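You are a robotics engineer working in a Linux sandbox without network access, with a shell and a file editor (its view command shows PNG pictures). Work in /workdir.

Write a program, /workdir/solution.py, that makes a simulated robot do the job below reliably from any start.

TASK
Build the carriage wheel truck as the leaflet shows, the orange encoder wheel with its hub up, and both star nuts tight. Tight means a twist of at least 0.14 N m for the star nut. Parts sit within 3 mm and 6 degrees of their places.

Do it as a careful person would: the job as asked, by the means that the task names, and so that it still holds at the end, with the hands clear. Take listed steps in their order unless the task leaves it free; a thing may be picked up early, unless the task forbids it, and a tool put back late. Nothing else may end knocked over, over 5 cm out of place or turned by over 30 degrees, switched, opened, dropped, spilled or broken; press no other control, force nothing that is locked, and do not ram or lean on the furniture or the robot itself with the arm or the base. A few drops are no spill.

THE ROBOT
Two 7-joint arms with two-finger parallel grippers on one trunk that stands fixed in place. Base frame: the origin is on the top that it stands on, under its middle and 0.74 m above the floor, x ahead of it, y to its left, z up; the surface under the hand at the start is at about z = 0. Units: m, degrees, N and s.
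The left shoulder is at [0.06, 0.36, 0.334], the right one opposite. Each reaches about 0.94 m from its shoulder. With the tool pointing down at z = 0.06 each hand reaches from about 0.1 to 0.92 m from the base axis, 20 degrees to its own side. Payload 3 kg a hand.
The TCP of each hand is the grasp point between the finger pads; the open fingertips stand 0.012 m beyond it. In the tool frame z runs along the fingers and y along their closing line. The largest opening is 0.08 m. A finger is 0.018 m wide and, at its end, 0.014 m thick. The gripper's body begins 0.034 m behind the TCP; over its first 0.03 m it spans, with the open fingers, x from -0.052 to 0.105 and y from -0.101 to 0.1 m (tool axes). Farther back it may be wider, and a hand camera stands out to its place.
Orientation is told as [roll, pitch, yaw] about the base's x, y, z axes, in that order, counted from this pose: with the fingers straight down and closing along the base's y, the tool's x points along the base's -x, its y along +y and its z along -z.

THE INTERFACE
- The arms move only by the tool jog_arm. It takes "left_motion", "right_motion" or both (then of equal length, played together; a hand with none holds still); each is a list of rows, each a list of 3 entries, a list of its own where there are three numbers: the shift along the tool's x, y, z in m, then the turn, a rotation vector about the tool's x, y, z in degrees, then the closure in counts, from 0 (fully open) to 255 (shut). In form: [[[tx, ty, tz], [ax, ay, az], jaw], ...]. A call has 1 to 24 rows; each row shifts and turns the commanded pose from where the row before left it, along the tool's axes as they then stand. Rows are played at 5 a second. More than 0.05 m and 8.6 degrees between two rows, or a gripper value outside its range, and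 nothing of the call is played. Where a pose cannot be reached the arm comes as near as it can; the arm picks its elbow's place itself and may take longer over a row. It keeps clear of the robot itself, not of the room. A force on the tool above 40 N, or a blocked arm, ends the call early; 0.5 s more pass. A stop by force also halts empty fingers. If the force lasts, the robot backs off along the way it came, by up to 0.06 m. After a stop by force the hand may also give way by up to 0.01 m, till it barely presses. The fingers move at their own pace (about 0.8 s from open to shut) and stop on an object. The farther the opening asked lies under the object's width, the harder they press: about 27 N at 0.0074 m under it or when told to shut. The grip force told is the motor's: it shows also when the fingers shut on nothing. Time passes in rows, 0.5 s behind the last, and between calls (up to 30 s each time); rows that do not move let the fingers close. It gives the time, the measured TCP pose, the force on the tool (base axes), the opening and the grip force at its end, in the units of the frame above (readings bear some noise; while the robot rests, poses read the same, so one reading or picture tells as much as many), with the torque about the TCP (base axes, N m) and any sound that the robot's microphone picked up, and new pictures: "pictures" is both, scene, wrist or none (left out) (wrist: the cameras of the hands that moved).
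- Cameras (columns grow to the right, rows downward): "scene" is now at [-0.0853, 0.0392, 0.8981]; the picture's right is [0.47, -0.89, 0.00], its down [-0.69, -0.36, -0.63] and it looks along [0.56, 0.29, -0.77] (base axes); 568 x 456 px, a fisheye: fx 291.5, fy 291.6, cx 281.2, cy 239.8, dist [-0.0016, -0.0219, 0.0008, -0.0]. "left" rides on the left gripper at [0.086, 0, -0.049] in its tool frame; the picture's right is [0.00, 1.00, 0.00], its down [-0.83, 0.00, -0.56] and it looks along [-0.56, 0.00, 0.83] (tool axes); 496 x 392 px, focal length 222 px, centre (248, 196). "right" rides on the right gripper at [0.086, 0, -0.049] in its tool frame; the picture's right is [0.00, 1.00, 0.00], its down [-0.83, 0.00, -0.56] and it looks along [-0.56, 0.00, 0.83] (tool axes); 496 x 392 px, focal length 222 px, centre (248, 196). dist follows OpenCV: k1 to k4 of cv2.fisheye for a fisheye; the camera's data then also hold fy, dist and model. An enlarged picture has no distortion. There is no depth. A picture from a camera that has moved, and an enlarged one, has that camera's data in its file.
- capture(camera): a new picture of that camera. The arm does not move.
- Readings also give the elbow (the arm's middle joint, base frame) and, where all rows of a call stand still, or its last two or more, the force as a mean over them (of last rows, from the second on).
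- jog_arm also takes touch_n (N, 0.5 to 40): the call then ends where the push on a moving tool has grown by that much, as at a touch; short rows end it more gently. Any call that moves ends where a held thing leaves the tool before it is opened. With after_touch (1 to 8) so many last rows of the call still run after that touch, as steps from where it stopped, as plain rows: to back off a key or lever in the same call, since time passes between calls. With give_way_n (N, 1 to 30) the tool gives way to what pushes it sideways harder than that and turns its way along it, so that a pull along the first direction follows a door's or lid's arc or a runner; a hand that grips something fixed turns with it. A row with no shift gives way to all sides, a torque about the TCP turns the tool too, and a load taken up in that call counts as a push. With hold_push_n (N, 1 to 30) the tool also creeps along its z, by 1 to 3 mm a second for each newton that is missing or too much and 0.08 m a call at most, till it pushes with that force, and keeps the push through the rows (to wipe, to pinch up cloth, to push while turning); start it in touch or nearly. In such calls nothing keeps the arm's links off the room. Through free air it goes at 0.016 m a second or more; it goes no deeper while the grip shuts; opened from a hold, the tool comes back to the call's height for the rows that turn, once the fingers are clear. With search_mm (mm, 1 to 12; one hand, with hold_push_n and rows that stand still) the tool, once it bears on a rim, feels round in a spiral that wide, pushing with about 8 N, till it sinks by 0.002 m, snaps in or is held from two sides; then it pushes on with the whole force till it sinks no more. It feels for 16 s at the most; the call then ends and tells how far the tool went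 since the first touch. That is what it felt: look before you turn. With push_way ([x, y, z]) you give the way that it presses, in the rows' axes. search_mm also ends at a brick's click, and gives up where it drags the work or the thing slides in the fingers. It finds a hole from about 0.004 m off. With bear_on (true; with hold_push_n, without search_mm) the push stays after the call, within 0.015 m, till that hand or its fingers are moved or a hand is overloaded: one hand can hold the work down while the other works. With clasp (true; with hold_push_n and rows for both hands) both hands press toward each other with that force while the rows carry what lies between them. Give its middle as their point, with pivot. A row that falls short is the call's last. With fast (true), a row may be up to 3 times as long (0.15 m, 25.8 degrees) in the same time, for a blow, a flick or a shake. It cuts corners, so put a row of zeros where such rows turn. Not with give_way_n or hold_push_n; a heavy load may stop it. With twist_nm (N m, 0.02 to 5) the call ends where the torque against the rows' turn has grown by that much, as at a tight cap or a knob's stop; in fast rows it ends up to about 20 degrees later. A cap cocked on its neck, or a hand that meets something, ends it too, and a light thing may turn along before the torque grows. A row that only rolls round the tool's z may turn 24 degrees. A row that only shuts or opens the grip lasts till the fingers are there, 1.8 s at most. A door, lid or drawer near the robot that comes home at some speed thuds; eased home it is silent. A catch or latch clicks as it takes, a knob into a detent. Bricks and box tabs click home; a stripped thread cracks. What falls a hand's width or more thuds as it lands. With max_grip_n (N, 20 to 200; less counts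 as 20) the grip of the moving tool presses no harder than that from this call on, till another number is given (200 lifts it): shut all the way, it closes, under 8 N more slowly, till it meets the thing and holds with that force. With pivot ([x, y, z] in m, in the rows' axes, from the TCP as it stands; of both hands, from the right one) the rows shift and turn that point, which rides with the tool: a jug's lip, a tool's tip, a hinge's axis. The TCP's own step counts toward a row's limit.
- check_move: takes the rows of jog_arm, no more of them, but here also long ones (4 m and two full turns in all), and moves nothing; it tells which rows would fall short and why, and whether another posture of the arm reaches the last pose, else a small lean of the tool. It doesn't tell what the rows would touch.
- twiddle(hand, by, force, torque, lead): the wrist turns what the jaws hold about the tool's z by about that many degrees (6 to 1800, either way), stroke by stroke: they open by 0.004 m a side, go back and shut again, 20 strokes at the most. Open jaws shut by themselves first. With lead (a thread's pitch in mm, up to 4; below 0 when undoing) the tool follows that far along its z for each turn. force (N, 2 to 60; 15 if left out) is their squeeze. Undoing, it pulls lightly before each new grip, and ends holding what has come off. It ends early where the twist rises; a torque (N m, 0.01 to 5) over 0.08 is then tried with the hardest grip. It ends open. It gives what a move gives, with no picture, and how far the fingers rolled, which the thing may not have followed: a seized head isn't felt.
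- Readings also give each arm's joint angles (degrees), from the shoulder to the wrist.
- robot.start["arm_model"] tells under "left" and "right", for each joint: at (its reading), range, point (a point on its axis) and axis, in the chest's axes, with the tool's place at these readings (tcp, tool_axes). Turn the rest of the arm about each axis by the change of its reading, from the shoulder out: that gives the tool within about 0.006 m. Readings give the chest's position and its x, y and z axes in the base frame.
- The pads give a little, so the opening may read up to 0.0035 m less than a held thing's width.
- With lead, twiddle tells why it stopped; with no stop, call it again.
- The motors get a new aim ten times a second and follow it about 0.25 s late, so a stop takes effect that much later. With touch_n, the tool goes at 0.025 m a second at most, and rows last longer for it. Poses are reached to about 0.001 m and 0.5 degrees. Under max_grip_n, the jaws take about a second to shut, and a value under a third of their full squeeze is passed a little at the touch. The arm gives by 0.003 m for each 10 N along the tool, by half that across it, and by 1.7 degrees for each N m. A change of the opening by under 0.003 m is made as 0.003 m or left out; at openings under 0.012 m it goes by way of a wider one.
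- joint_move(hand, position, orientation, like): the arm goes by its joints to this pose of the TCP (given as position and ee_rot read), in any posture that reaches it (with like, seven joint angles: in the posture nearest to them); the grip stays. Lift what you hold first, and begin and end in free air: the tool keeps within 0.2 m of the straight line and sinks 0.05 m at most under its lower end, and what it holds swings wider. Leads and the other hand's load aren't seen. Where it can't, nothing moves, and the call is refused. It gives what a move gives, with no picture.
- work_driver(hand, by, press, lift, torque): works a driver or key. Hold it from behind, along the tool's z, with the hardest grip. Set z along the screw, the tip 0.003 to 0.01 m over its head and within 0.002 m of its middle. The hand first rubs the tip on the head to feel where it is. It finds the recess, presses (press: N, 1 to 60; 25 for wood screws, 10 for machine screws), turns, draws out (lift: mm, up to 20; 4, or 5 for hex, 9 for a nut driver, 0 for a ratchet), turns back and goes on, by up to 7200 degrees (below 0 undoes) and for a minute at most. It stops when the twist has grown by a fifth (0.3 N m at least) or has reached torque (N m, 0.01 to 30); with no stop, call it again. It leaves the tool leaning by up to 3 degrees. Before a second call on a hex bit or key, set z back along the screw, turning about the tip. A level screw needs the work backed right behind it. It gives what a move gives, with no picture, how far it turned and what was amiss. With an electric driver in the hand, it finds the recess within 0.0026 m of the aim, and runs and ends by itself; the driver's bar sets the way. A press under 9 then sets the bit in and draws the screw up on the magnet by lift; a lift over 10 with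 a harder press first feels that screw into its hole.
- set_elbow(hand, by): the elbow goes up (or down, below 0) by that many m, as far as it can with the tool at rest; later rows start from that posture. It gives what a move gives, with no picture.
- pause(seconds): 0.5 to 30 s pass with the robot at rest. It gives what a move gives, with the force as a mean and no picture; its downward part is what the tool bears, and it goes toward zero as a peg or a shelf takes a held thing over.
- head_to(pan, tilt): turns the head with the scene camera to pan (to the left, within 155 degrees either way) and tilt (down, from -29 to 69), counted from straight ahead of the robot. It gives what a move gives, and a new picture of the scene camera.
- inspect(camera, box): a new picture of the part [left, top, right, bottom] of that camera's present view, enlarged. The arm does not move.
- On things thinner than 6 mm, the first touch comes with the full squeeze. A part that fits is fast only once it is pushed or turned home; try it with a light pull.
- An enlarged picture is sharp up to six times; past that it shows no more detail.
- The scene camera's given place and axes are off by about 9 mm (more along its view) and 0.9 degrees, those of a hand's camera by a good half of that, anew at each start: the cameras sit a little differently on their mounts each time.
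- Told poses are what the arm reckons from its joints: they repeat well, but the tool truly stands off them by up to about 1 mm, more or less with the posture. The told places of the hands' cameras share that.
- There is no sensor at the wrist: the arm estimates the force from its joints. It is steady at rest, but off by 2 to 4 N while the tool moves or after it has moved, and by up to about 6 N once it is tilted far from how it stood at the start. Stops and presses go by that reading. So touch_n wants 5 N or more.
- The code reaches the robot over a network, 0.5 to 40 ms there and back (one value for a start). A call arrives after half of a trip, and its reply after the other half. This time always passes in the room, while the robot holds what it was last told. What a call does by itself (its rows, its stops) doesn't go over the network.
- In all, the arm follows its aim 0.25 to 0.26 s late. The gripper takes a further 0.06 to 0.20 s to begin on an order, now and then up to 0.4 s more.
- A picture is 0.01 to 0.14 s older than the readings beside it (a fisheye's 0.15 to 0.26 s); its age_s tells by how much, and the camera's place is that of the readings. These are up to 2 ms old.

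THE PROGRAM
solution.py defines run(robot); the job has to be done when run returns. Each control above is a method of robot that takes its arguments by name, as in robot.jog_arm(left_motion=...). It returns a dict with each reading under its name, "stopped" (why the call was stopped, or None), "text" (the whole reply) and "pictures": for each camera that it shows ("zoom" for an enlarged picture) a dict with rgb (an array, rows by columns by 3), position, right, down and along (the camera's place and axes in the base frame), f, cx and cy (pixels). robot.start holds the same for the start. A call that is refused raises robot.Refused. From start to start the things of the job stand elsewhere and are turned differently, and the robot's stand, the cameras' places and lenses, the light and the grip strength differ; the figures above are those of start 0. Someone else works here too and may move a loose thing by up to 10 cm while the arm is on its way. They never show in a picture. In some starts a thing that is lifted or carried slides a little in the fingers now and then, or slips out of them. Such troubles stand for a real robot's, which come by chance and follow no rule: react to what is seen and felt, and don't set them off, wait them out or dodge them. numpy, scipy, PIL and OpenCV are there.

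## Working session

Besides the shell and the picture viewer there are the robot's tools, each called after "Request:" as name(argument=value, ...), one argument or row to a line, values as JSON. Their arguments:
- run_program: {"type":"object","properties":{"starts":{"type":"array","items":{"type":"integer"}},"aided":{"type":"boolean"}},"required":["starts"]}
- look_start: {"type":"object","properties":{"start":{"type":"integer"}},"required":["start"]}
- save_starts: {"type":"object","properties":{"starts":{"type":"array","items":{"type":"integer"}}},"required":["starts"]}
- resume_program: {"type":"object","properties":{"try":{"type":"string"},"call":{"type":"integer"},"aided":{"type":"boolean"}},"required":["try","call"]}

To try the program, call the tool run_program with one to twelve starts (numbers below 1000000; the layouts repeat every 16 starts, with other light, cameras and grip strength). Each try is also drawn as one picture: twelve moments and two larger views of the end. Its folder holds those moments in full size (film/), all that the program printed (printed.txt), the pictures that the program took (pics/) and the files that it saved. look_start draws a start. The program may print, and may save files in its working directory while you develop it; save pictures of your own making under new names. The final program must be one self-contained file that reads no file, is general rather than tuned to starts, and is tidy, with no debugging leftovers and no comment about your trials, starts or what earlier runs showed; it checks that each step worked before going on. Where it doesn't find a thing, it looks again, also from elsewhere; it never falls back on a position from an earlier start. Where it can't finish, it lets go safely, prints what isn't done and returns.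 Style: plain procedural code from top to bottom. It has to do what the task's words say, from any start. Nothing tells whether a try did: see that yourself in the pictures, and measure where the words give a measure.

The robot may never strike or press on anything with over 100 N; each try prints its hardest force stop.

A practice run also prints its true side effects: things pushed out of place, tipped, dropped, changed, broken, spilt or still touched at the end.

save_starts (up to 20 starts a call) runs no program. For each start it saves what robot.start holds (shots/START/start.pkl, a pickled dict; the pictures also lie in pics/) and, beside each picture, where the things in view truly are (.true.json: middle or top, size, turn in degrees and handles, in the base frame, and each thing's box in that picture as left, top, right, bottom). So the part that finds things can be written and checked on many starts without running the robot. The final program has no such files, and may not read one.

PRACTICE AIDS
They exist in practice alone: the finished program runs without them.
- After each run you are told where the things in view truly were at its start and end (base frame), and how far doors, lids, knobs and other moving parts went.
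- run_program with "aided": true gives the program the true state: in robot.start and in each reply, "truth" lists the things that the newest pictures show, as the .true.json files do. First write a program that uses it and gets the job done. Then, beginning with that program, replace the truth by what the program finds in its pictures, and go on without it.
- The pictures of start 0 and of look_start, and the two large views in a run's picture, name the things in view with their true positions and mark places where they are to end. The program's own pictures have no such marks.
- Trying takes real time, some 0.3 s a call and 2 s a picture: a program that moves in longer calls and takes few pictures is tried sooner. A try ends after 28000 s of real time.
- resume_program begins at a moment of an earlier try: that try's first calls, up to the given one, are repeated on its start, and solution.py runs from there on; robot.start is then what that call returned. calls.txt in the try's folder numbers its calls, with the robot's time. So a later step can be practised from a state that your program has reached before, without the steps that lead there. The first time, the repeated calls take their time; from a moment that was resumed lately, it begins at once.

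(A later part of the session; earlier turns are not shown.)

```bash
cd /workdir/dev; cat p3m_models.py p4_find.py p5_arm.py
```

```text
# ---------------------------------------------------------------- the things' shapes
# Each model gives the edges that an eye sees. A thing's origin is the middle of its underside.

def pad_model(opening):
    """The black finger pads, in the tool frame."""
    edges = []
    for side in (-1, 1):
        y = side * (opening / 2 + np.array([0.0015, 0.0065, 0.00812, 0.00945]))
        edges += [line_edge((0.0092, y[3], -0.004), (0.0092, y[3], 0.008), (0, side, 0), "dark", 12),
                  line_edge((0.00694, y[0], 0.01123), (0.00694, y[1], 0.01123), UP, "dark", 8),
                  line_edge((-0.00766, y[0], -0.006), (-0.00766, y[1], -0.006), -UP, "dark", 8),
                  line_edge((-0.007, y[2], -0.006), (0.005, y[2], -0.006), (0, side, 0), "dark", 12)]
    return lambda eye: edges


def plate_model(ends=True, sides=True, rough=False):
    """The plate's top edges. A side face that is in view mirrors the table, so its edge is only a rough one."""
    def model(eye):
        edges = []
        for out, half, run, count in [((1, 0, 0), 0.11985, 0.036, 24)] * ends + [((0, 1, 0), 0.03985, 0.116, 48)] * sides:
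            for normal in (np.array(out), -np.array(out)):
                if rough or eye @ normal < half:
                    middle, along = normal * half + 0.0125 * UP, np.cross(UP, normal) * run
                    edges.append(line_edge(middle - along, middle + along, normal, "green", count))
        return edges
    return model


def spacer_model(eye):
    return [rim_edge(eye, 0.009, z, 0.00058, "warm") for z in (0.01, 0.0)]


def wheel_model(eye):
    return [arc_edge(0.0097, 0.018, "dark"), arc_edge(0.007, 0.018, "light", count=30),
            rim_edge(eye, 0.026, 0.018, 0.0009, "any", 170), rim_edge(eye, 0.026, 0.0, 0.0009, "any", 130, 26)]


def encoder_model(eye):
    """The black tyre, the hole, and the orange outline: from high up the disc's, else the hub's and the foot's."""
    near = bearing(eye)
    edges = [arc_edge(0.01846, 0.0072, "warm", near - 70, 140, 36), arc_edge(0.0195, 0.0047, "dark", near - 70, 140, 30),
             arc_edge(0.0035, 0.0243, "dark", count=24)]
    if eye[2] - 0.025 > 1.3 * np.hypot(*eye[:2]):
        return edges + [rim_edge(eye, 0.01846, 0.0111, 0.0005, "warm", 150, 30)]
    return edges + [rim_edge(eye, 0.01846, 0.0, 0.0005, "warm", 100, 24), rim_edge(eye, 0.008, 0.025, 0.0005, "warm", 120, 20)]


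def bar_model(eye):
    edges = [arc_edge(radius, 0.01, "any", count=20, centre=(x, 0))
             for x, radius in ((-0.08, 0.0047), (0, 0.0037), (0.08, 0.0047))]
    return edges + [line_edge((-0.094, y, 0.01), (0.094, y, 0.01), (0, y, 0), "any", 30) for y in (-0.013, 0.013)]


def nut_model(eye):
    """The hole, and the outline of the seven-pointed star: its top on the far side, its foot on the near side."""
    edges = [arc_edge(0.0043, 0.016, "dark", count=30)]
    for tip in np.arange(7) * 360 / 7:
        for valley in (tip - 180 / 7, tip + 180 / 7):
            a, b = turn([0, 0, tip])[:, 0], turn([0, 0, valley])[:, 0]
            off = abs(wrap(bearing(a + b) - bearing(eye)))
            if off > 105 or off < 55:
                outer, inner, z = (0.01587, 0.01348, 0.0155) if off > 105 else (0.01556, 0.01276, 0.004)
                a, b = outer * a + z * UP, inner * b + z * UP
                edges.append(line_edge(0.85 * a + 0.15 * b, 0.15 * a + 0.85 * b, at(a + b, 0), "dark", 6))
    return edges


# half: half the length and width. width: where it is gripped. shelf: the fingertips stay above this.
KINDS = {
    "spacer": dict(half=(0.009, 0.009), height=0.010, width=0.018, shelf=0.0, model=spacer_model),
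    "wheel": dict(half=(0.026, 0.026), height=0.018, width=0.052, shelf=0.0, model=wheel_model),
    "encoder": dict(half=(0.0196, 0.0196), height=0.025, width=0.016, shelf=0.011, model=encoder_model),
    "bar": dict(half=(0.098, 0.013), height=0.010, width=0.026, shelf=0.0, model=bar_model),
    "nut": dict(half=(0.016, 0.016), height=0.016, width=0.032, shelf=0.003, model=nut_model),
}
PLATE_TOP, STUD_TOP, PIN_TOP, STUD_OFFSET, PITCH_MM = 0.014, 0.076, 0.060, 0.08, 1.25


def kind_corners(kind, place, axes):
    return box_corners(*KINDS[kind]["half"], 0, KINDS[kind]["height"]) @ axes.T + place


# ---------------------------------------------------------------- finding things in a top view

def top_view(views, x0, x1, y0, y1):
    """Views from one place laid flat on the table, a pixel to the millimetre. Rows run along x."""
    x, y = np.meshgrid(np.arange(x0, x1, 0.001), np.arange(y0, y1, 0.001), indexing="ij")
    points = np.stack([x, y, 0 * x + 0.01], -1)
    rgb, seen = np.zeros(points.shape, np.uint8), np.zeros(x.shape, bool)
    for view in views:
        pixels = project(view, points).astype(np.float32)
        shown = inside(view, pixels, 1) & ~hidden_by_fingers(view, points.reshape(-1, 3)).reshape(x.shape)
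        shown &= np.hypot(x - view["place"][0], y - view["place"][1]) < 1.5 * view["place"][2]
        rgb[shown] = cv2.remap(view["rgb"], pixels - 0.5, None, cv2.INTER_LINEAR)[shown]
        seen |= shown
    logs = np.log(rgb.astype(np.float32) + 8)
    logs -= np.median(logs[seen], 0) if seen.any() else 0
    logs[~seen] = 0
    r, g, b = np.moveaxis(logs, -1, 0)
    return dict(corner=np.array([x0, y0]), eye=views[0]["place"], seen=seen,
                light=(r + g + b) / 3, red=r - g, yellow=g - b)


def ring_mean(image, inner, outer):
    radius = np.hypot(*np.mgrid[-outer:outer + 1, -outer:outer + 1])
    kernel = ((radius >= inner) & (radius <= outer)).astype(np.float32)
    return cv2.filter2D(image, -1, kernel / kernel.sum(), borderType=cv2.BORDER_REPLICATE)


def shifted(image, distance, angle):
    """At each pixel, the image's value that far off in that direction."""
    shift = np.array([[1, 0, -distance * np.sin(np.radians(angle))], [0, 1, -distance * np.cos(np.radians(angle))]])
    return cv2.warpAffine(image, shift, image.shape[::-1], borderMode=cv2.BORDER_REPLICATE)


def round_about(image, radius, patch=5):
    """Eight samples on a circle round each pixel, in rising order."""
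    smooth = cv2.blur(image, (patch, patch))
    return np.sort([shifted(smooth, radius, angle) for angle in range(0, 360, 45)], 0)


def likeness(top, kind):
    """How much each pixel looks like the middle of a round part. 1 is just enough."""
    light, red, yellow = top["light"], top["red"], top["yellow"]
    if kind == "encoder":
        return (ring_mean(red, 0, 16) - np.maximum(0, round_about(red, 36)[5])) / 0.4
    if kind == "wheel":
        face = round_about(light, 17, 3)[1]
        return np.minimum((face - ring_mean(light, 0, 9)) / 0.25, (face - round_about(light, 37)[5]) / 0.12)
    if kind == "nut":
        return (ring_mean(-light - np.abs(red) - np.abs(yellow), 0, 13) + round_about(light, 26)[1]) / 0.35
    brass = yellow - np.maximum(0, 1.5 * (red - 0.6 * yellow)) - np.maximum(0, -2 * red)
    return (ring_mean(brass, 0, 9) - np.maximum(0, round_about(yellow * (red > -0.15), 22)[5])) / 0.25


def find_parts(top):
    """Everything that looks like a part, each kind with the likeliest first."""
    found, free = [], top["seen"].astype(np.float32)

    def take_peaks(kind, score, radius, yaws):
        for _ in range(12):
            row, column = np.unravel_index((score * free).argmax(), score.shape)
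            if score[row, column] * free[row, column] < 1:
                break
            found.append(dict(kind=kind, place=at(top["corner"] + np.array([row, column]) / 1000, 0.0),
                              yaw=yaws[row, column], score=score[row, column]))
            cv2.circle(free, (int(column), int(row)), radius, 0, -1)

    yaws = np.zeros(free.shape)
    for kind, radius in (("encoder", 30), ("wheel", 34), ("nut", 24), ("spacer", 16)):
        take_peaks(kind, likeness(top, kind), radius, yaws)
    hole = free * cv2.dilate(round_about(top["light"], 8, 3)[1] - ring_mean(top["light"], 0, 3), np.ones((3, 3)))
    best = np.zeros(free.shape)
    for yaw in range(180):
        three = np.minimum(hole, np.minimum(shifted(hole, 80, yaw), shifted(hole, -80, yaw))) / 0.3
        yaws[three > best] = yaw
        best = np.maximum(best, three)
    take_peaks("bar", best, 100, yaws)
    return found


def find_plates(top):
    """Places and yaws of green patches of the plate's size."""
    green = cv2.morphologyEx((cv2.blur(top["red"], (3, 3)) < -0.2).astype(np.uint8), cv2.MORPH_OPEN, np.ones((3, 3)))
    green = cv2.morphologyEx(green, cv2.MORPH_CLOSE, cv2.getStructuringElement(cv2.MORPH_ELLIPSE, (41, 41)))
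    found = []
    for outline in cv2.findContours(green, cv2.RETR_EXTERNAL, cv2.CHAIN_APPROX_SIMPLE)[0]:
        corners = cv2.boxPoints(cv2.minAreaRect(outline))[:, ::-1] / 1000
        short, long = sorted(np.diff(corners[:3], axis=0), key=np.linalg.norm)
        if 0.215 < np.linalg.norm(long) < 0.27 and 0.065 < np.linalg.norm(short) < 0.105:
            found.append((at(top["corner"] + corners.mean(0), 0.0), bearing(long)))
    return found


def find_leaflet(top):
    """The middle of the leaflet's lower edge and the way that it faces away: a long step up to white paper."""
    light = cv2.resize(top["light"], None, fx=0.5, fy=0.5, interpolation=cv2.INTER_AREA)
    middle = np.array(light.shape[::-1]) / 2
    best = 0.6, None
    for yaw in range(-40, 41):
        spin = cv2.getRotationMatrix2D(tuple(middle), -yaw, 1)
        level = cv2.warpAffine(light, spin, light.shape[::-1], borderMode=cv2.BORDER_REPLICATE)
        step = np.minimum(level[14:] - level[:-14], level[10:-4] - level[6:-8]) / 0.2
        score = cv2.blur(step.clip(-1, 1), (210, 1), borderType=cv2.BORDER_CONSTANT)
        row, column = np.unravel_index(score.argmax(), score.shape)
        if score.max() > best[0]:
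            pixel = cv2.invertAffineTransform(spin) @ [column, row + 7, 1]
            best = score.max(), (at(top["corner"] + pixel[::-1] / 500, 0.0), yaw)
    return best[1]


def behind_leaflet(leaflet, eye, place):
    """Whether the leaflet's face hides a place on the table from an eye."""
    if leaflet is None:
        return False
    axes = turn([0, 0, leaflet[1]]) @ turn([0, 20, 0])
    eye, place = (eye - leaflet[0]) @ axes, (place - leaflet[0]) @ axes
    if place[0] < -0.005 or eye[0] > 0:
        return False
    return abs(eye[1] + (place[1] - eye[1]) * eye[0] / (eye[0] - place[0])) < 0.225


# ---------------------------------------------------------------- moving the arms
# A pose is [x, y, z, yaw, lean]. The yaw is not wrapped, so it also tells how far the wrist is wound.

SIDE = {"left": 1, "right": -1}
TRAVEL_Z = 0.12
ARMS = {}
WORLD = {}


class Trouble(Exception):
    """Something did not work and has to be tried anew."""


def pose_of(place, yaw, lean=0.0):
    return np.array([*place, yaw, lean], float)


def raised(pose, z=TRAVEL_Z):
    return pose_of(at(pose, z), *pose[3:])


def backed(pose, distance):
    """The pose that far back along the fingers."""
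    return pose_of(pose[:3] - distance * tool_axes(*pose[3:])[:, 2], *pose[3:])


def heading(hand, place):
    """The direction from an arm's base to a place."""
    return bearing((place[0] - 0.06, place[1] - 0.36 * SIDE[hand]))


def wound(hand, place, yaw):
    """About the angle of the last joint."""
    return SIDE[hand] * (yaw - heading(hand, place))


def note(reply):
    for hand, arm in ARMS.items():
        place = np.array(reply[hand + "_position"])
        axes = Rotation.from_euler("xyz", reply[hand + "_ee_rot"], degrees=True).as_matrix() @ TOOL_DOWN
        rough_yaw = heading(hand, place) + SIDE[hand] * reply[hand + "_joint angles"][6]
        yaw = rough_yaw + wrap(bearing(axes[:, 1]) - 90 - rough_yaw)
        arm.update(place=place, axes=axes, opening=reply[hand + "_width"],
                   pose=pose_of(place, yaw, np.degrees(np.arctan2(axes[2, 0], -axes[2, 2]))))
    return reply


def settle(robot):
    note(robot.pause(seconds=0.5))


def steps(start, goals, shift, angle):
    """Poses on the way through some goals, no farther apart than this."""
    poses = []
    for goal in goals:
        way = goal - start
        count = int(max(1, np.ceil(np.linalg.norm(way[:3]) / shift), np.ceil(np.linalg.norm(way[3:]) / angle)))
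        poses += [start + way * (i + 1) / count for i in range(count)]
        start = goal
    return poses


def rows_through(hand, poses):
    place, axes, rows = ARMS[hand]["place"], ARMS[hand]["axes"], []
    for pose in poses:
        goal = tool_axes(*pose[3:])
        rows.append([((pose[:3] - place) @ axes).tolist(), turn_vector(axes.T @ goal).tolist(), ARMS[hand]["jaw"]])
        place, axes = pose[:3], goal
    return rows


def jog(robot, hand, rows, **options):
    """Plays rows. Tells whether they ran to their end."""
    reply = note(robot.jog_arm(**{hand + "_motion": rows}, **options))
    return not reply["stopped"] and "stopped in row" not in reply["text"]


def move(robot, hand, *goals):
    for goal in goals:
        poses = steps(ARMS[hand]["pose"], [goal], 0.04, 7.5)
        for i in range(0, len(poses), 24):
            if not jog(robot, hand, rows_through(hand, poses[i:i + 24])):
                raise Trouble("a move was stopped")
        miss = ARMS[hand]["pose"] - goal
        if np.linalg.norm(miss[:3]) > 0.008 or np.abs(miss[3:]).max() > 3:
            raise Trouble("the arm fell short")


def shift(robot, hand, way, **options):
    """Shifts the tool without turning it. Tells whether it went all the way."""
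    arm = ARMS[hand]
    count = int(np.clip(np.ceil(np.linalg.norm(way) / 0.004), 1, 24))
    return jog(robot, hand, [[(np.asarray(way) @ arm["axes"] / count).tolist(), [0, 0, 0], arm["jaw"]]] * count, **options)


def aim(robot, hand, point, target, tolerance):
    """Brings a point of the tool over a target by small corrections."""
    arm = ARMS[hand]
    for _ in range(8):
        miss = target - arm["place"] - arm["axes"] @ point
        if np.hypot(*miss[:2]) < tolerance and abs(miss[2]) < 0.0012:
            break
        shift(robot, hand, 0.65 * miss)
        settle(robot)


def set_jaws(robot, hand, opening):
    ARMS[hand]["jaw"] = int(round(255 * (1 - min(opening, 0.08) / 0.08)))
    jog(robot, hand, [[[0, 0, 0], [0, 0, 0], ARMS[hand]["jaw"]]])


def hub(hand, z, yaw=None, lean=0.0):
    """A pose in the open middle of the table."""
    place = (0.36, 0.12 * SIDE[hand], z)
    return pose_of(place, heading(hand, place) if yaw is None else yaw, lean)


def park_pose(hand):
    return pose_of((0.33, 0.7 * SIDE[hand], 0.42), 45 * SIDE[hand])


def park(robot, hand):
    """Takes an arm to its side of the table, out of the head camera's view."""
    if not ARMS[hand]["parked"]:
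        way = find_way(robot, hand, [hub(hand, 0.3)])
        move(robot, hand, *(way or [raised(ARMS[hand]["pose"], 0.3), hub(hand, 0.3)]), park_pose(hand))
        ARMS[hand]["parked"] = True


def use(robot, hand):
    """Makes this the working arm."""
    for other in ARMS:
        if other != hand:
            park(robot, other)
    if ARMS[hand]["parked"]:
        ARMS[hand]["parked"] = False
        move(robot, hand, hub(hand, 0.3))
    if not ARMS[hand]["calibrated"]:
        calibrate(robot, hand)


# ---------------------------------------------------------------- the hand cameras

CAMERA_PLACE = np.array([0.086, 0.0, -0.049])
CAMERA_AXES = turn([0, -34.25, 0]) @ turn([0, 0, 90])


def hand_view(robot, hand, points=None, margin=8):
    """A picture from a hand camera, enlarged round some points if any are given."""
    arm = ARMS[hand]
    camera = dict(place=arm["place"] + arm["axes"] @ arm["mount"][0], axes=arm["axes"] @ arm["mount"][1])
    if points is None:
        picture = robot.capture(camera=hand)["pictures"][hand]
    else:
        pixels, size = project({**arm["lens"], **camera}, points), np.array(arm["lens"]["rgb"].shape[1::-1])
        low, high = (pixels.min(0) - margin).clip(0, size), (pixels.max(0) + margin).clip(0, size)
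        half = size / 2 * np.clip(((high - low) / size).max(), 1 / 6, 1)
        middle = np.clip((low + high) / 2, half, size - half)
        box = [int(round(edge)) for edge in (*(middle - half), *(middle + half))]
        picture = robot.inspect(camera=hand, box=box)["pictures"]["zoom"]
    return dict({key: picture[key] for key in ("rgb", "f", "cx", "cy")}, **camera,
                tool=(arm["place"], arm["axes"], arm["opening"]))


def calibrate(robot, hand):
    """Finds how the camera truly sits on the hand, from where it sees the finger pads."""
    arm = ARMS[hand]
    set_jaws(robot, hand, 0.08)

    def sight(sides, margin):
        pads = np.vstack([box_corners(0.0095, 0.006, -0.007, 0.012) + [0, side * (arm["opening"] / 2 + 0.005), 0]
                          for side in sides])
        view = hand_view(robot, hand, pads @ arm["axes"].T + arm["place"], margin)
        del view["tool"]
        return dict(view, place=CAMERA_PLACE, axes=CAMERA_AXES), pad_model(arm["opening"])

    for attempt in range(4):
        settle(robot)
        arm["mount"], spread = (CAMERA_PLACE, CAMERA_AXES), [0.005] * 3 + [0.6] * 3
        both = sight((-1, 1), 45)
        depths = [(-CAMERA_PLACE * k, np.eye(3)) for k in np.arange(-0.22, 0.23, 0.02)]
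        place, axes, _ = fit_pose([both], *slide_onto_edges(*both, depths, 60), spread, (8, 5, 3))
        arm["mount"] = axes.T @ (CAMERA_PLACE - place), axes.T @ CAMERA_AXES
        place, axes, share = fit_pose([sight((-1,), 6), sight((1,), 6)], place, np.eye(3), spread, (15, 8, 4, 3))
        arm["mount"] = axes.T @ (CAMERA_PLACE - place), axes.T @ CAMERA_AXES
        if share > 0.9 - 0.1 * attempt:
            arm["calibrated"] = True
            return
        move(robot, hand, hub(hand, 0.3, heading(hand, arm["place"]) - SIDE[hand] * (45 + 45 * attempt), 15))
    raise Trouble("the finger pads were not seen")
```

```bash
cd /workdir/dev; cat p6_plan.py p7_look.py
```

```text
# ---------------------------------------------------------------- keeping clear of things

def pillar(xy, radius, top):
    """Points on the top and the side of an upright cylinder."""
    rings = [(r, top) for r in np.arange(radius, 0, -0.008)] + [(radius, z) for z in np.arange(top, 0, -0.012)[1:]]
    return np.vstack([arc_edge(r, z, "", count=max(6, int(r / 0.0012)), centre=xy)[0] for r, z in rings])


def sheet(place, axes, half_x, half_y, spacing=0.009):
    x, y = np.meshgrid(*[np.linspace(-half, half, int(2 * half / spacing) + 2) for half in (half_x, half_y)])
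    return place + np.stack([x.ravel(), y.ravel()], 1) @ axes[:, :2].T


def part_points(kind, place, yaw):
    shape = KINDS[kind]
    if kind == "bar":
        return sheet(place + shape["height"] * UP, turn([0, 0, yaw]), *shape["half"])
    return pillar(place, shape["half"][0], place[2] + shape["height"])


def seat_place(seat):
    """Where the underside of a part belongs."""
    place, yaw = WORLD["plate"]
    return place + turn([0, 0, yaw]) @ [seat["stud"] * STUD_OFFSET, 0, seat["z"]]


def obstacles(but=None):
    """Points on everything that stands on the table."""
    points = [pillar((0, 0), 0.05, 0.06), sheet(np.array([0.015, 0, 0.1]), np.eye(3), 0.05, 0.025)]
    points += [part_points(part["kind"], part["place"], part["yaw"]) for part in WORLD["loose"] if part is not but]
    if WORLD["leaflet"] is not None:
        edge, axes = WORLD["leaflet"][0], turn([0, 0, WORLD["leaflet"][1]])
        for slope in (-1, 1):
            middle = edge + axes @ [0.092 + 0.052 * slope, 0, 0.135]
            points.append(sheet(middle, axes @ turn([0, 70 * slope, 0]), 0.145, 0.22, 0.014))
    if WORLD["plate"] is not None:
        place, yaw = WORLD["plate"]
        points.append(sheet(place + PLATE_TOP * UP, turn([0, 0, yaw]), 0.12, 0.04))
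        points += [pillar(seat_place(dict(stud=stud, z=0)), 0.004, STUD_TOP if stud else PIN_TOP) for stud in (-1, 0, 1)]
        points += [part_points(seat["kind"], seat_place(seat), yaw) for seat in WORLD["seats"] if seat["filled"]]
    return np.vstack(points)


def hand_boxes(opening):
    """Low and high corners, in the tool frame, of boxes round the fingers, body, camera and wrist."""
    y = opening / 2
    return np.array([[[-0.010, y, -0.008], [0.010, y + 0.013, 0.012]], [[-0.010, -y - 0.013, -0.008], [0.010, -y, 0.012]],
                     [[-0.012, y, -0.036], [0.012, y + 0.026, -0.008]], [[-0.012, -y - 0.026, -0.036], [0.012, -y, -0.008]],
                     [[-0.028, -0.105, -0.17], [0.028, 0.105, -0.034]], [[-0.055, -0.022, -0.10], [0.108, 0.022, -0.044]],
                     [[-0.055, -0.055, -0.30], [0.055, 0.055, -0.10]]])


def gap(points, boxes):
    outside = np.maximum(0, np.maximum(boxes[:, None, 0] - points, points - boxes[:, None, 1]))
    return np.sqrt((outside ** 2).sum(-1).min(initial=1.0))


def clearance(poses, opening, points, held=None):
    """The least distance from the hand, and from what it holds, to the points."""
    boxes, least = hand_boxes(opening), 1.0
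    for pose in poses:
        near = (points[np.hypot(*(points[:, :2] - pose[:2]).T) < 0.25] - pose[:3]) @ tool_axes(*pose[3:])
        least = min(least, gap(near, boxes))
        if held:
            corners = kind_corners(held["kind"], 0, np.eye(3))
            least = min(least, gap((near - held["place"]) @ held["axes"], corners[None, [0, -1]]))
    return least


def strain(hand, pose):
    """How awkward a pose is for an arm: 0 is easy, infinity is out of reach."""
    fingers = tool_axes(*pose[3:])[:, 2]
    flange = pose[:3] - 0.21 * fingers - [0.06, 0.36 * SIDE[hand], 0.333]
    wrist = np.hypot(flange @ fingers, np.linalg.norm(np.cross(flange, fingers)) - 0.088)
    angle = wound(hand, pose, pose[3])
    if not (0.16 < wrist < 0.68 and -200 < angle < 110):
        return np.inf
    crowding = max(0, 0.3 - apart(pose, (0.06, -0.36 * SIDE[hand])))
    return 40 * max(0, 0.215 - wrist) + 15 * crowding + wrist + ((angle + 25) / 130) ** 2 + pose[4] / 20


def find_way(robot, hand, goals):
    """A clear way to the first goal from which the arm can go on through the others, or None."""
    arm, goal = ARMS[hand], goals[0]
    start, points = arm["pose"], obstacles()

    def middle(pose):
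        return hub(hand, max(TRAVEL_Z, goal[2]), pose[3] - heading(hand, pose) + hub(hand, 0)[3], pose[4])

    for way in ([goal], [middle(goal), goal], [middle(start), middle(goal), goal]):
        if clearance(steps(start, way, 0.02, 10), arm["opening"], points, arm["held"]) > 0.005:
            rows = rows_through(hand, steps(start, way + goals[1:], 1.0, 45))
            try:
                text = robot.check_move(**{hand + "_motion": rows})["text"]
            except robot.Refused:
                continue
            if "short" not in text:
                return way
            if "no clear posture" in text:
                break
    return None


def rank(hand, options, opening, points, least=0.002):
    """Cost and poses of the options whose poses are clear of the points, the best first."""
    ranked = []
    for poses in options:
        cost = max(strain(hand, pose) for pose in poses)
        if cost < np.inf:
            room = clearance(steps(poses[0], poses, 0.025, 15), opening, points)
            if room > least:
                ranked.append((cost + 2 * max(0, 1 - room / 0.025) ** 2 + 4 * max(0, 1 - room / 0.01), poses))
    return sorted(ranked, key=lambda option: option[0])


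def go_to_best(robot, hand, ranked):
    """Goes to the first pose of the best option that the arm can follow. Returns that option, or None."""
    ranked = list(ranked)
    for _ in range(min(len(ranked), 50)):
        _, poses = ranked.pop(0)
        way = find_way(robot, hand, poses)
        if way:
            move(robot, hand, *way)
            return poses
        ranked = sorted(((cost + (np.abs(other[-1][3:] - poses[-1][3:]) < [25, 8]).all(), other)
                         for cost, other in ranked), key=lambda option: option[0])
    return None


def yaws_at(hand, place, period=None, phase=0.0):
    """The yaws that the wrist allows at a place: every 15 degrees, or those that repeat a phase."""
    middle = heading(hand, place) - 45 * SIDE[hand]
    if period is None:
        return middle + np.arange(-150, 151, 15)
    first = middle + wrap(phase - middle, period)
    return [yaw for yaw in first + period * np.arange(-1, 2) if abs(yaw - middle) < 156]


# ---------------------------------------------------------------- looking for things

def take_stock(top):
    """Replaces what is known of the loose parts by what a top view shows."""
    sure = cv2.erode(top["seen"].astype(np.uint8), np.ones((41, 41)), borderValue=0)

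    def covered(part):
        ends = [-0.08, 0, 0.08] if part["kind"] == "bar" else [0]
        pixels = (((part["place"] + np.outer(ends, turn([0, 0, part["yaw"]])[:, 0]))[:, :2] - top["corner"]) * 1000).astype(int)
        return ((pixels >= 0) & (pixels < sure.shape)).all() and sure[tuple(pixels.T)].all()

    def mounted(part):
        for seat in WORLD["seats"]:
            if seat["filled"] and seat["kind"] == part["kind"]:
                middle = seat_place(seat) + KINDS[seat["kind"]]["height"] * UP
                if apart(part["place"], middle + (middle - top["eye"]) * (middle[2] - 0.01) / (top["eye"] - middle)[2]) < 0.025:
                    return True
        return False

    found = [part for part in find_parts(top) if part["place"][0] > -0.02 and not mounted(part)
             and not behind_leaflet(WORLD["leaflet"], top["eye"], part["place"])]
    WORLD["loose"] = found + [old for old in WORLD["loose"] if not covered(old) and not any(
        new["kind"] == old["kind"] and apart(new["place"], old["place"]) < 0.02 for new in found)]
    return found


def survey(robot):
    """Looks over the whole table with the head camera."""
    for hand in ARMS:
        park(robot, hand)

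    def head_view(picture):
        return dict({key: picture[key] for key in ("rgb", "f", "cx", "cy", "dist") if key in picture},
                    place=np.array(picture["position"]) + WORLD["head error"],
                    axes=np.array([picture["right"], picture["down"], picture["along"]]).T)

    whole, views = head_view(note(robot.head_to(pan=0, tilt=66))["pictures"]["scene"]), []
    for xs in ((-0.08, 0.3), (0.24, 0.66)):
        for ys in ((-0.6, -0.16), (-0.22, 0.22), (0.16, 0.6)):
            pixels = project(whole, [(x, y, 0) for x in xs for y in ys]).clip(0, whole["rgb"].shape[1::-1])
            box = [int(edge) for edge in (*pixels.min(0), *pixels.max(0))]
            views.append(head_view(robot.inspect(camera="scene", box=box)["pictures"]["zoom"]))
    top = top_view(views, -0.06, 0.68, -0.58, 0.58)
    WORLD["leaflet"] = find_leaflet(top) or WORLD["leaflet"]
    for place, yaw in find_plates(top):
        if not behind_leaflet(WORLD["leaflet"], top["eye"], place):
            move_plate(place, yaw, 0.012)
    take_stock(top)


def move_plate(place, yaw, tolerance=0.0):
    """Notes where the plate is, keeping the names of its ends."""
    if WORLD["plate"] is None:
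        WORLD["plate"] = place, yaw
    else:
        old_place, old_yaw = WORLD["plate"]
        if apart(place, old_place) + 0.002 * abs(wrap(yaw - old_yaw, 180)) >= tolerance:
            WORLD["plate"] = place, old_yaw + wrap(yaw - old_yaw, 180)


def look_about(robot, wanted):
    """Looks from above with the hand cameras, also where the arms hide the table from the head."""
    for x, y in ((0.34, 0.47), (0.34, -0.47), (0.2, -0.1), (0.2, 0.1), (0.42, 0.25), (0.42, -0.25)):
        hand = "left" if y > 0 else "right"
        use(robot, hand)
        options = [[pose_of((x, y, z), yaw, lean)] for z in (0.22, 0.3) for lean in (15, 30) for yaw in yaws_at(hand, (x, y))]
        if go_to_best(robot, hand, rank(hand, options, 0.08, obstacles())):
            settle(robot)
            top = top_view([hand_view(robot, hand)], max(-0.06, x - 0.3), x + 0.3, max(-0.6, y - 0.3), min(0.6, y + 0.3))
            if wanted == "plate":
                for place, yaw in find_plates(top):
                    if not behind_leaflet(WORLD["leaflet"], top["eye"], place):
                        return move_plate(place, yaw)
            elif any(part["kind"] == wanted for part in take_stock(top)):
                return


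def plate_views(hand):
    """Poses with the camera over the plate, and the whole plate in its picture."""
    place, plate_yaw = WORLD["plate"]
    options = []
    for skew, lean, z in [(s, lean, z) for s in (0, -20, 20, -45, 45) for lean in (0, 15, 30) for z in (0.135, 0.17)]:
        for yaw in yaws_at(hand, place, 180, plate_yaw + 90 + skew):
            axes = tool_axes(yaw, lean)
            eye = place - turn([0, 0, yaw])[:, 0] * (0.033 - 0.002 * lean)
            pose = pose_of(at(eye - axes @ ARMS[hand]["mount"][0], z), yaw, lean)
            options.append((strain(hand, pose) + abs(skew) / 15 + 10 * z, [pose]))
    return sorted((option for option in options if option[0] < np.inf), key=lambda option: option[0])


def see_plate(robot, hand):
    """Goes over the plate and measures where it is."""
    for _ in range(4):
        if not go_to_best(robot, hand, plate_views(hand)):
            raise Trouble("the plate is out of reach")
        settle(robot)
        old, yaw = WORLD["plate"]
        view = hand_view(robot, hand, box_corners(0.125, 0.045, 0, 0.014) @ turn([0, 0, yaw]).T + old, 12)
        patches = find_plates(top_view([view], old[0] - 0.2, old[0] + 0.2, old[1] - 0.2, old[1] + 0.2))
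        for place, yaw in [(old, yaw)] + patches:
            place, axes, _ = fit_pose([(view, plate_model(rough=True))], place, turn([0, 0, yaw]),
                                      [0.01, 0.01, 1e-5, 1e-4, 1e-4, 3], (20, 8))
            place, axes, _ = fit_pose([(view, plate_model())], at(place, 0.0), axes,
                                      [0.005, 0.005, 0.001, 1e-4, 1e-4, 2], (6, 3, 3))
            ends, sides = (edge_share(view, plate_model(ends, not ends), place, axes) for ends in (True, False))
            if ends > 0.15 and sides > 0.25:
                move_plate(place, bearing(axes[:, 0]))
                if apart(place, old) < 0.012:
                    return
                break
        else:
            patches = patches or find_plates(top_view([hand_view(robot, hand)], 0, 0.6, old[1] - 0.3, old[1] + 0.3))
            patches = [patch for patch in patches if apart(patch[0], old) < 0.15]
            if patches:
                move_plate(*patches[0])
            else:
                search_plate(robot, hand)
    raise Trouble("the plate could not be measured")


def plate_stays(robot, hand):
    """Whether the plate is still where it was measured."""
    place, yaw = WORLD["plate"]
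    found, _, share = fit_pose([(hand_view(robot, hand), plate_model(rough=True))], place, turn([0, 0, yaw]),
                               [0.002, 0.002, 0.001, 1e-4, 1e-4, 0.5], (5, 3))
    return True


def search_plate(robot, hand):
    """Looks for the plate from higher up."""
    old = WORLD["plate"][0]
    options = [[pose_of(at(old, 0.3), yaw, 15)] for yaw in yaws_at(hand, old)]
    if go_to_best(robot, hand, rank(hand, options, 0.08, obstacles())):
        settle(robot)
        top = top_view([hand_view(robot, hand)], old[0] - 0.26, old[0] + 0.26, old[1] - 0.26, old[1] + 0.26)
        for place, yaw in find_plates(top):
            if not behind_leaflet(WORLD["leaflet"], top["eye"], place):
                move_plate(place, yaw)


def fit_upright(view, kind, place, yaw, reach, spread=(0.003, 0.003, 0.0004), heights=(0.0,)):
    """Place, yaw and edge share of an upright part near a given place. reach is how far off it may be."""
    model = KINDS[kind]["model"]
    spins = {"nut": np.arange(0, 51, 5.7), "bar": np.arange(-3, 3.1, 0.5)}.get(kind, [0]) if reach > 0.002 else [0]
    pixels = reach * view["f"] / np.linalg.norm(place - view["place"])
    trials = [(place + z * UP, turn([0, 0, yaw + spin])) for spin in spins for z in heights]
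    start, axes = slide_onto_edges(view, model, trials, int(np.clip(pixels, 4, 90)))
    z = min((place[2] + z for z in heights), key=lambda z: abs(z - start[2])) if len(heights) > 1 else place[2]
    start = view["place"] + (start - view["place"]) * (z - view["place"][2]) / (start - view["place"])[2]
    place, axes, share = fit_pose([(view, model)], start, axes, [*spread, 1e-4, 1e-4, 4], (12, 6, 3, 3))
    return place, bearing(axes[:, 0]), share


def see_part(robot, hand, part, reach):
    """Measures a loose part. Tells whether it is there."""
    corners = kind_corners(part["kind"], part["place"], turn([0, 0, part["yaw"]]))
    view = hand_view(robot, hand, corners, 6 + 1000 * reach)
    place, yaw, share = fit_upright(view, part["kind"], at(part["place"], 0.0), part["yaw"], reach)
    if share > 0.45:
        part.update(place=place, yaw=yaw)
    return share > 0.45


def forget(part):
    WORLD["loose"] = [other for other in WORLD["loose"] if other is not part]


def see_again(robot, hand, part):
    """Looks at a loose part and its surroundings from above. Tells whether it is still about there."""
    (x, y, _), span = part["place"], 0.2 if part["kind"] == "bar" else 0.13
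    found = take_stock(top_view([hand_view(robot, hand)], x - span, x + span, y - span, y + span))
    forget(part)
    for new in found:
        if new["kind"] == part["kind"] and apart(new["place"], (x, y)) < 0.025:
            forget(new)
            part.update(new)
            break
    if not see_part(robot, hand, part, 0.01):
        return False
    WORLD["loose"].append(part)
    return True


def see_held(robot, hand):
    """Measures how the part sits in the fingers. Tells whether that could be made out."""
    arm, held = ARMS[hand], ARMS[hand]["held"]
    check_grip(hand)
    shape = KINDS[held["kind"]]
    corners = kind_corners(held["kind"], held["place"], held["axes"])
    view = hand_view(robot, hand, corners @ arm["axes"].T + arm["place"], 12)
    view.update(place=arm["mount"][0], axes=arm["mount"][1], tool=(np.zeros(3), np.eye(3), arm["opening"]))
    sight, middle = (view, shape["model"]), (0, 0, shape["height"] / 2)
    spin = 3 if held["kind"] == "nut" else 0.5
    place, axes, share = fit_pose([sight], held["place"], held["axes"], [0.0005, 0.001, 0.0005, 0.1, 0.5, spin], (8, 4, 3), middle)
    if share < 0.8 * held["share"]:
        centre = held["place"] + held["axes"] @ middle
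        trials = [(centre + depth * (centre - view["place"]) - turn([0, tilt, 0]) @ held["axes"] @ middle,
                   turn([0, tilt, 0]) @ held["axes"]) for tilt in range(-24, 25, 3) for depth in np.arange(-0.06, 0.1, 0.02)]
        slid = fit_pose([sight], *slide_onto_edges(*sight, trials, 70), [0.002, 0.001, 0.002, 0.1, 3, spin], (10, 6, 3, 3), middle)
        place, axes, share = max((place, axes, share), slid, key=lambda fit: fit[2])
    if share > 0.4:
        held.update(place=place, axes=axes, share=share)
    return share > 0.4


def check_grip(hand):
    arm = ARMS[hand]
    if abs(arm["opening"] + 0.001 - KINDS[arm["held"]["kind"]]["width"]) > 0.004:
        raise Trouble(f"the {arm['held']['kind']} is not in the fingers")


def upright_lean(held):
    """The lean of the tool at which the held part is upright."""
    return np.degrees(np.arctan2(held["axes"][0, 2], -held["axes"][2, 2]))


def see_seat(robot, hand, seat):
    """How far above its seat a part is on its stud, or None if it is not there."""
    place, yaw = seat_place(seat), WORLD["plate"][1]
    corners = kind_corners(seat["kind"], place, turn([0, 0, yaw]))
    view = hand_view(robot, hand, np.vstack([corners, corners + (STUD_TOP - seat["z"]) * UP]), 6)
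    spins = np.arange(0, 51, 8.5) if seat["kind"] == "nut" else [0]
    fits = [fit_pose([(view, KINDS[seat["kind"]]["model"])], place + z * UP, turn([0, 0, yaw + spin]),
                     [0.0004, 0.0004, 0.001, 0.3, 0.3, 4], (6, 3))
            for z in np.arange(0, STUD_TOP - seat["z"] + 0.002, 0.002) for spin in spins]
    best, _, share = max(fits, key=lambda fit: fit[2] - 2 * (fit[0][2] - place[2]))
    return best[2] - place[2] if share > 0.35 else None
```

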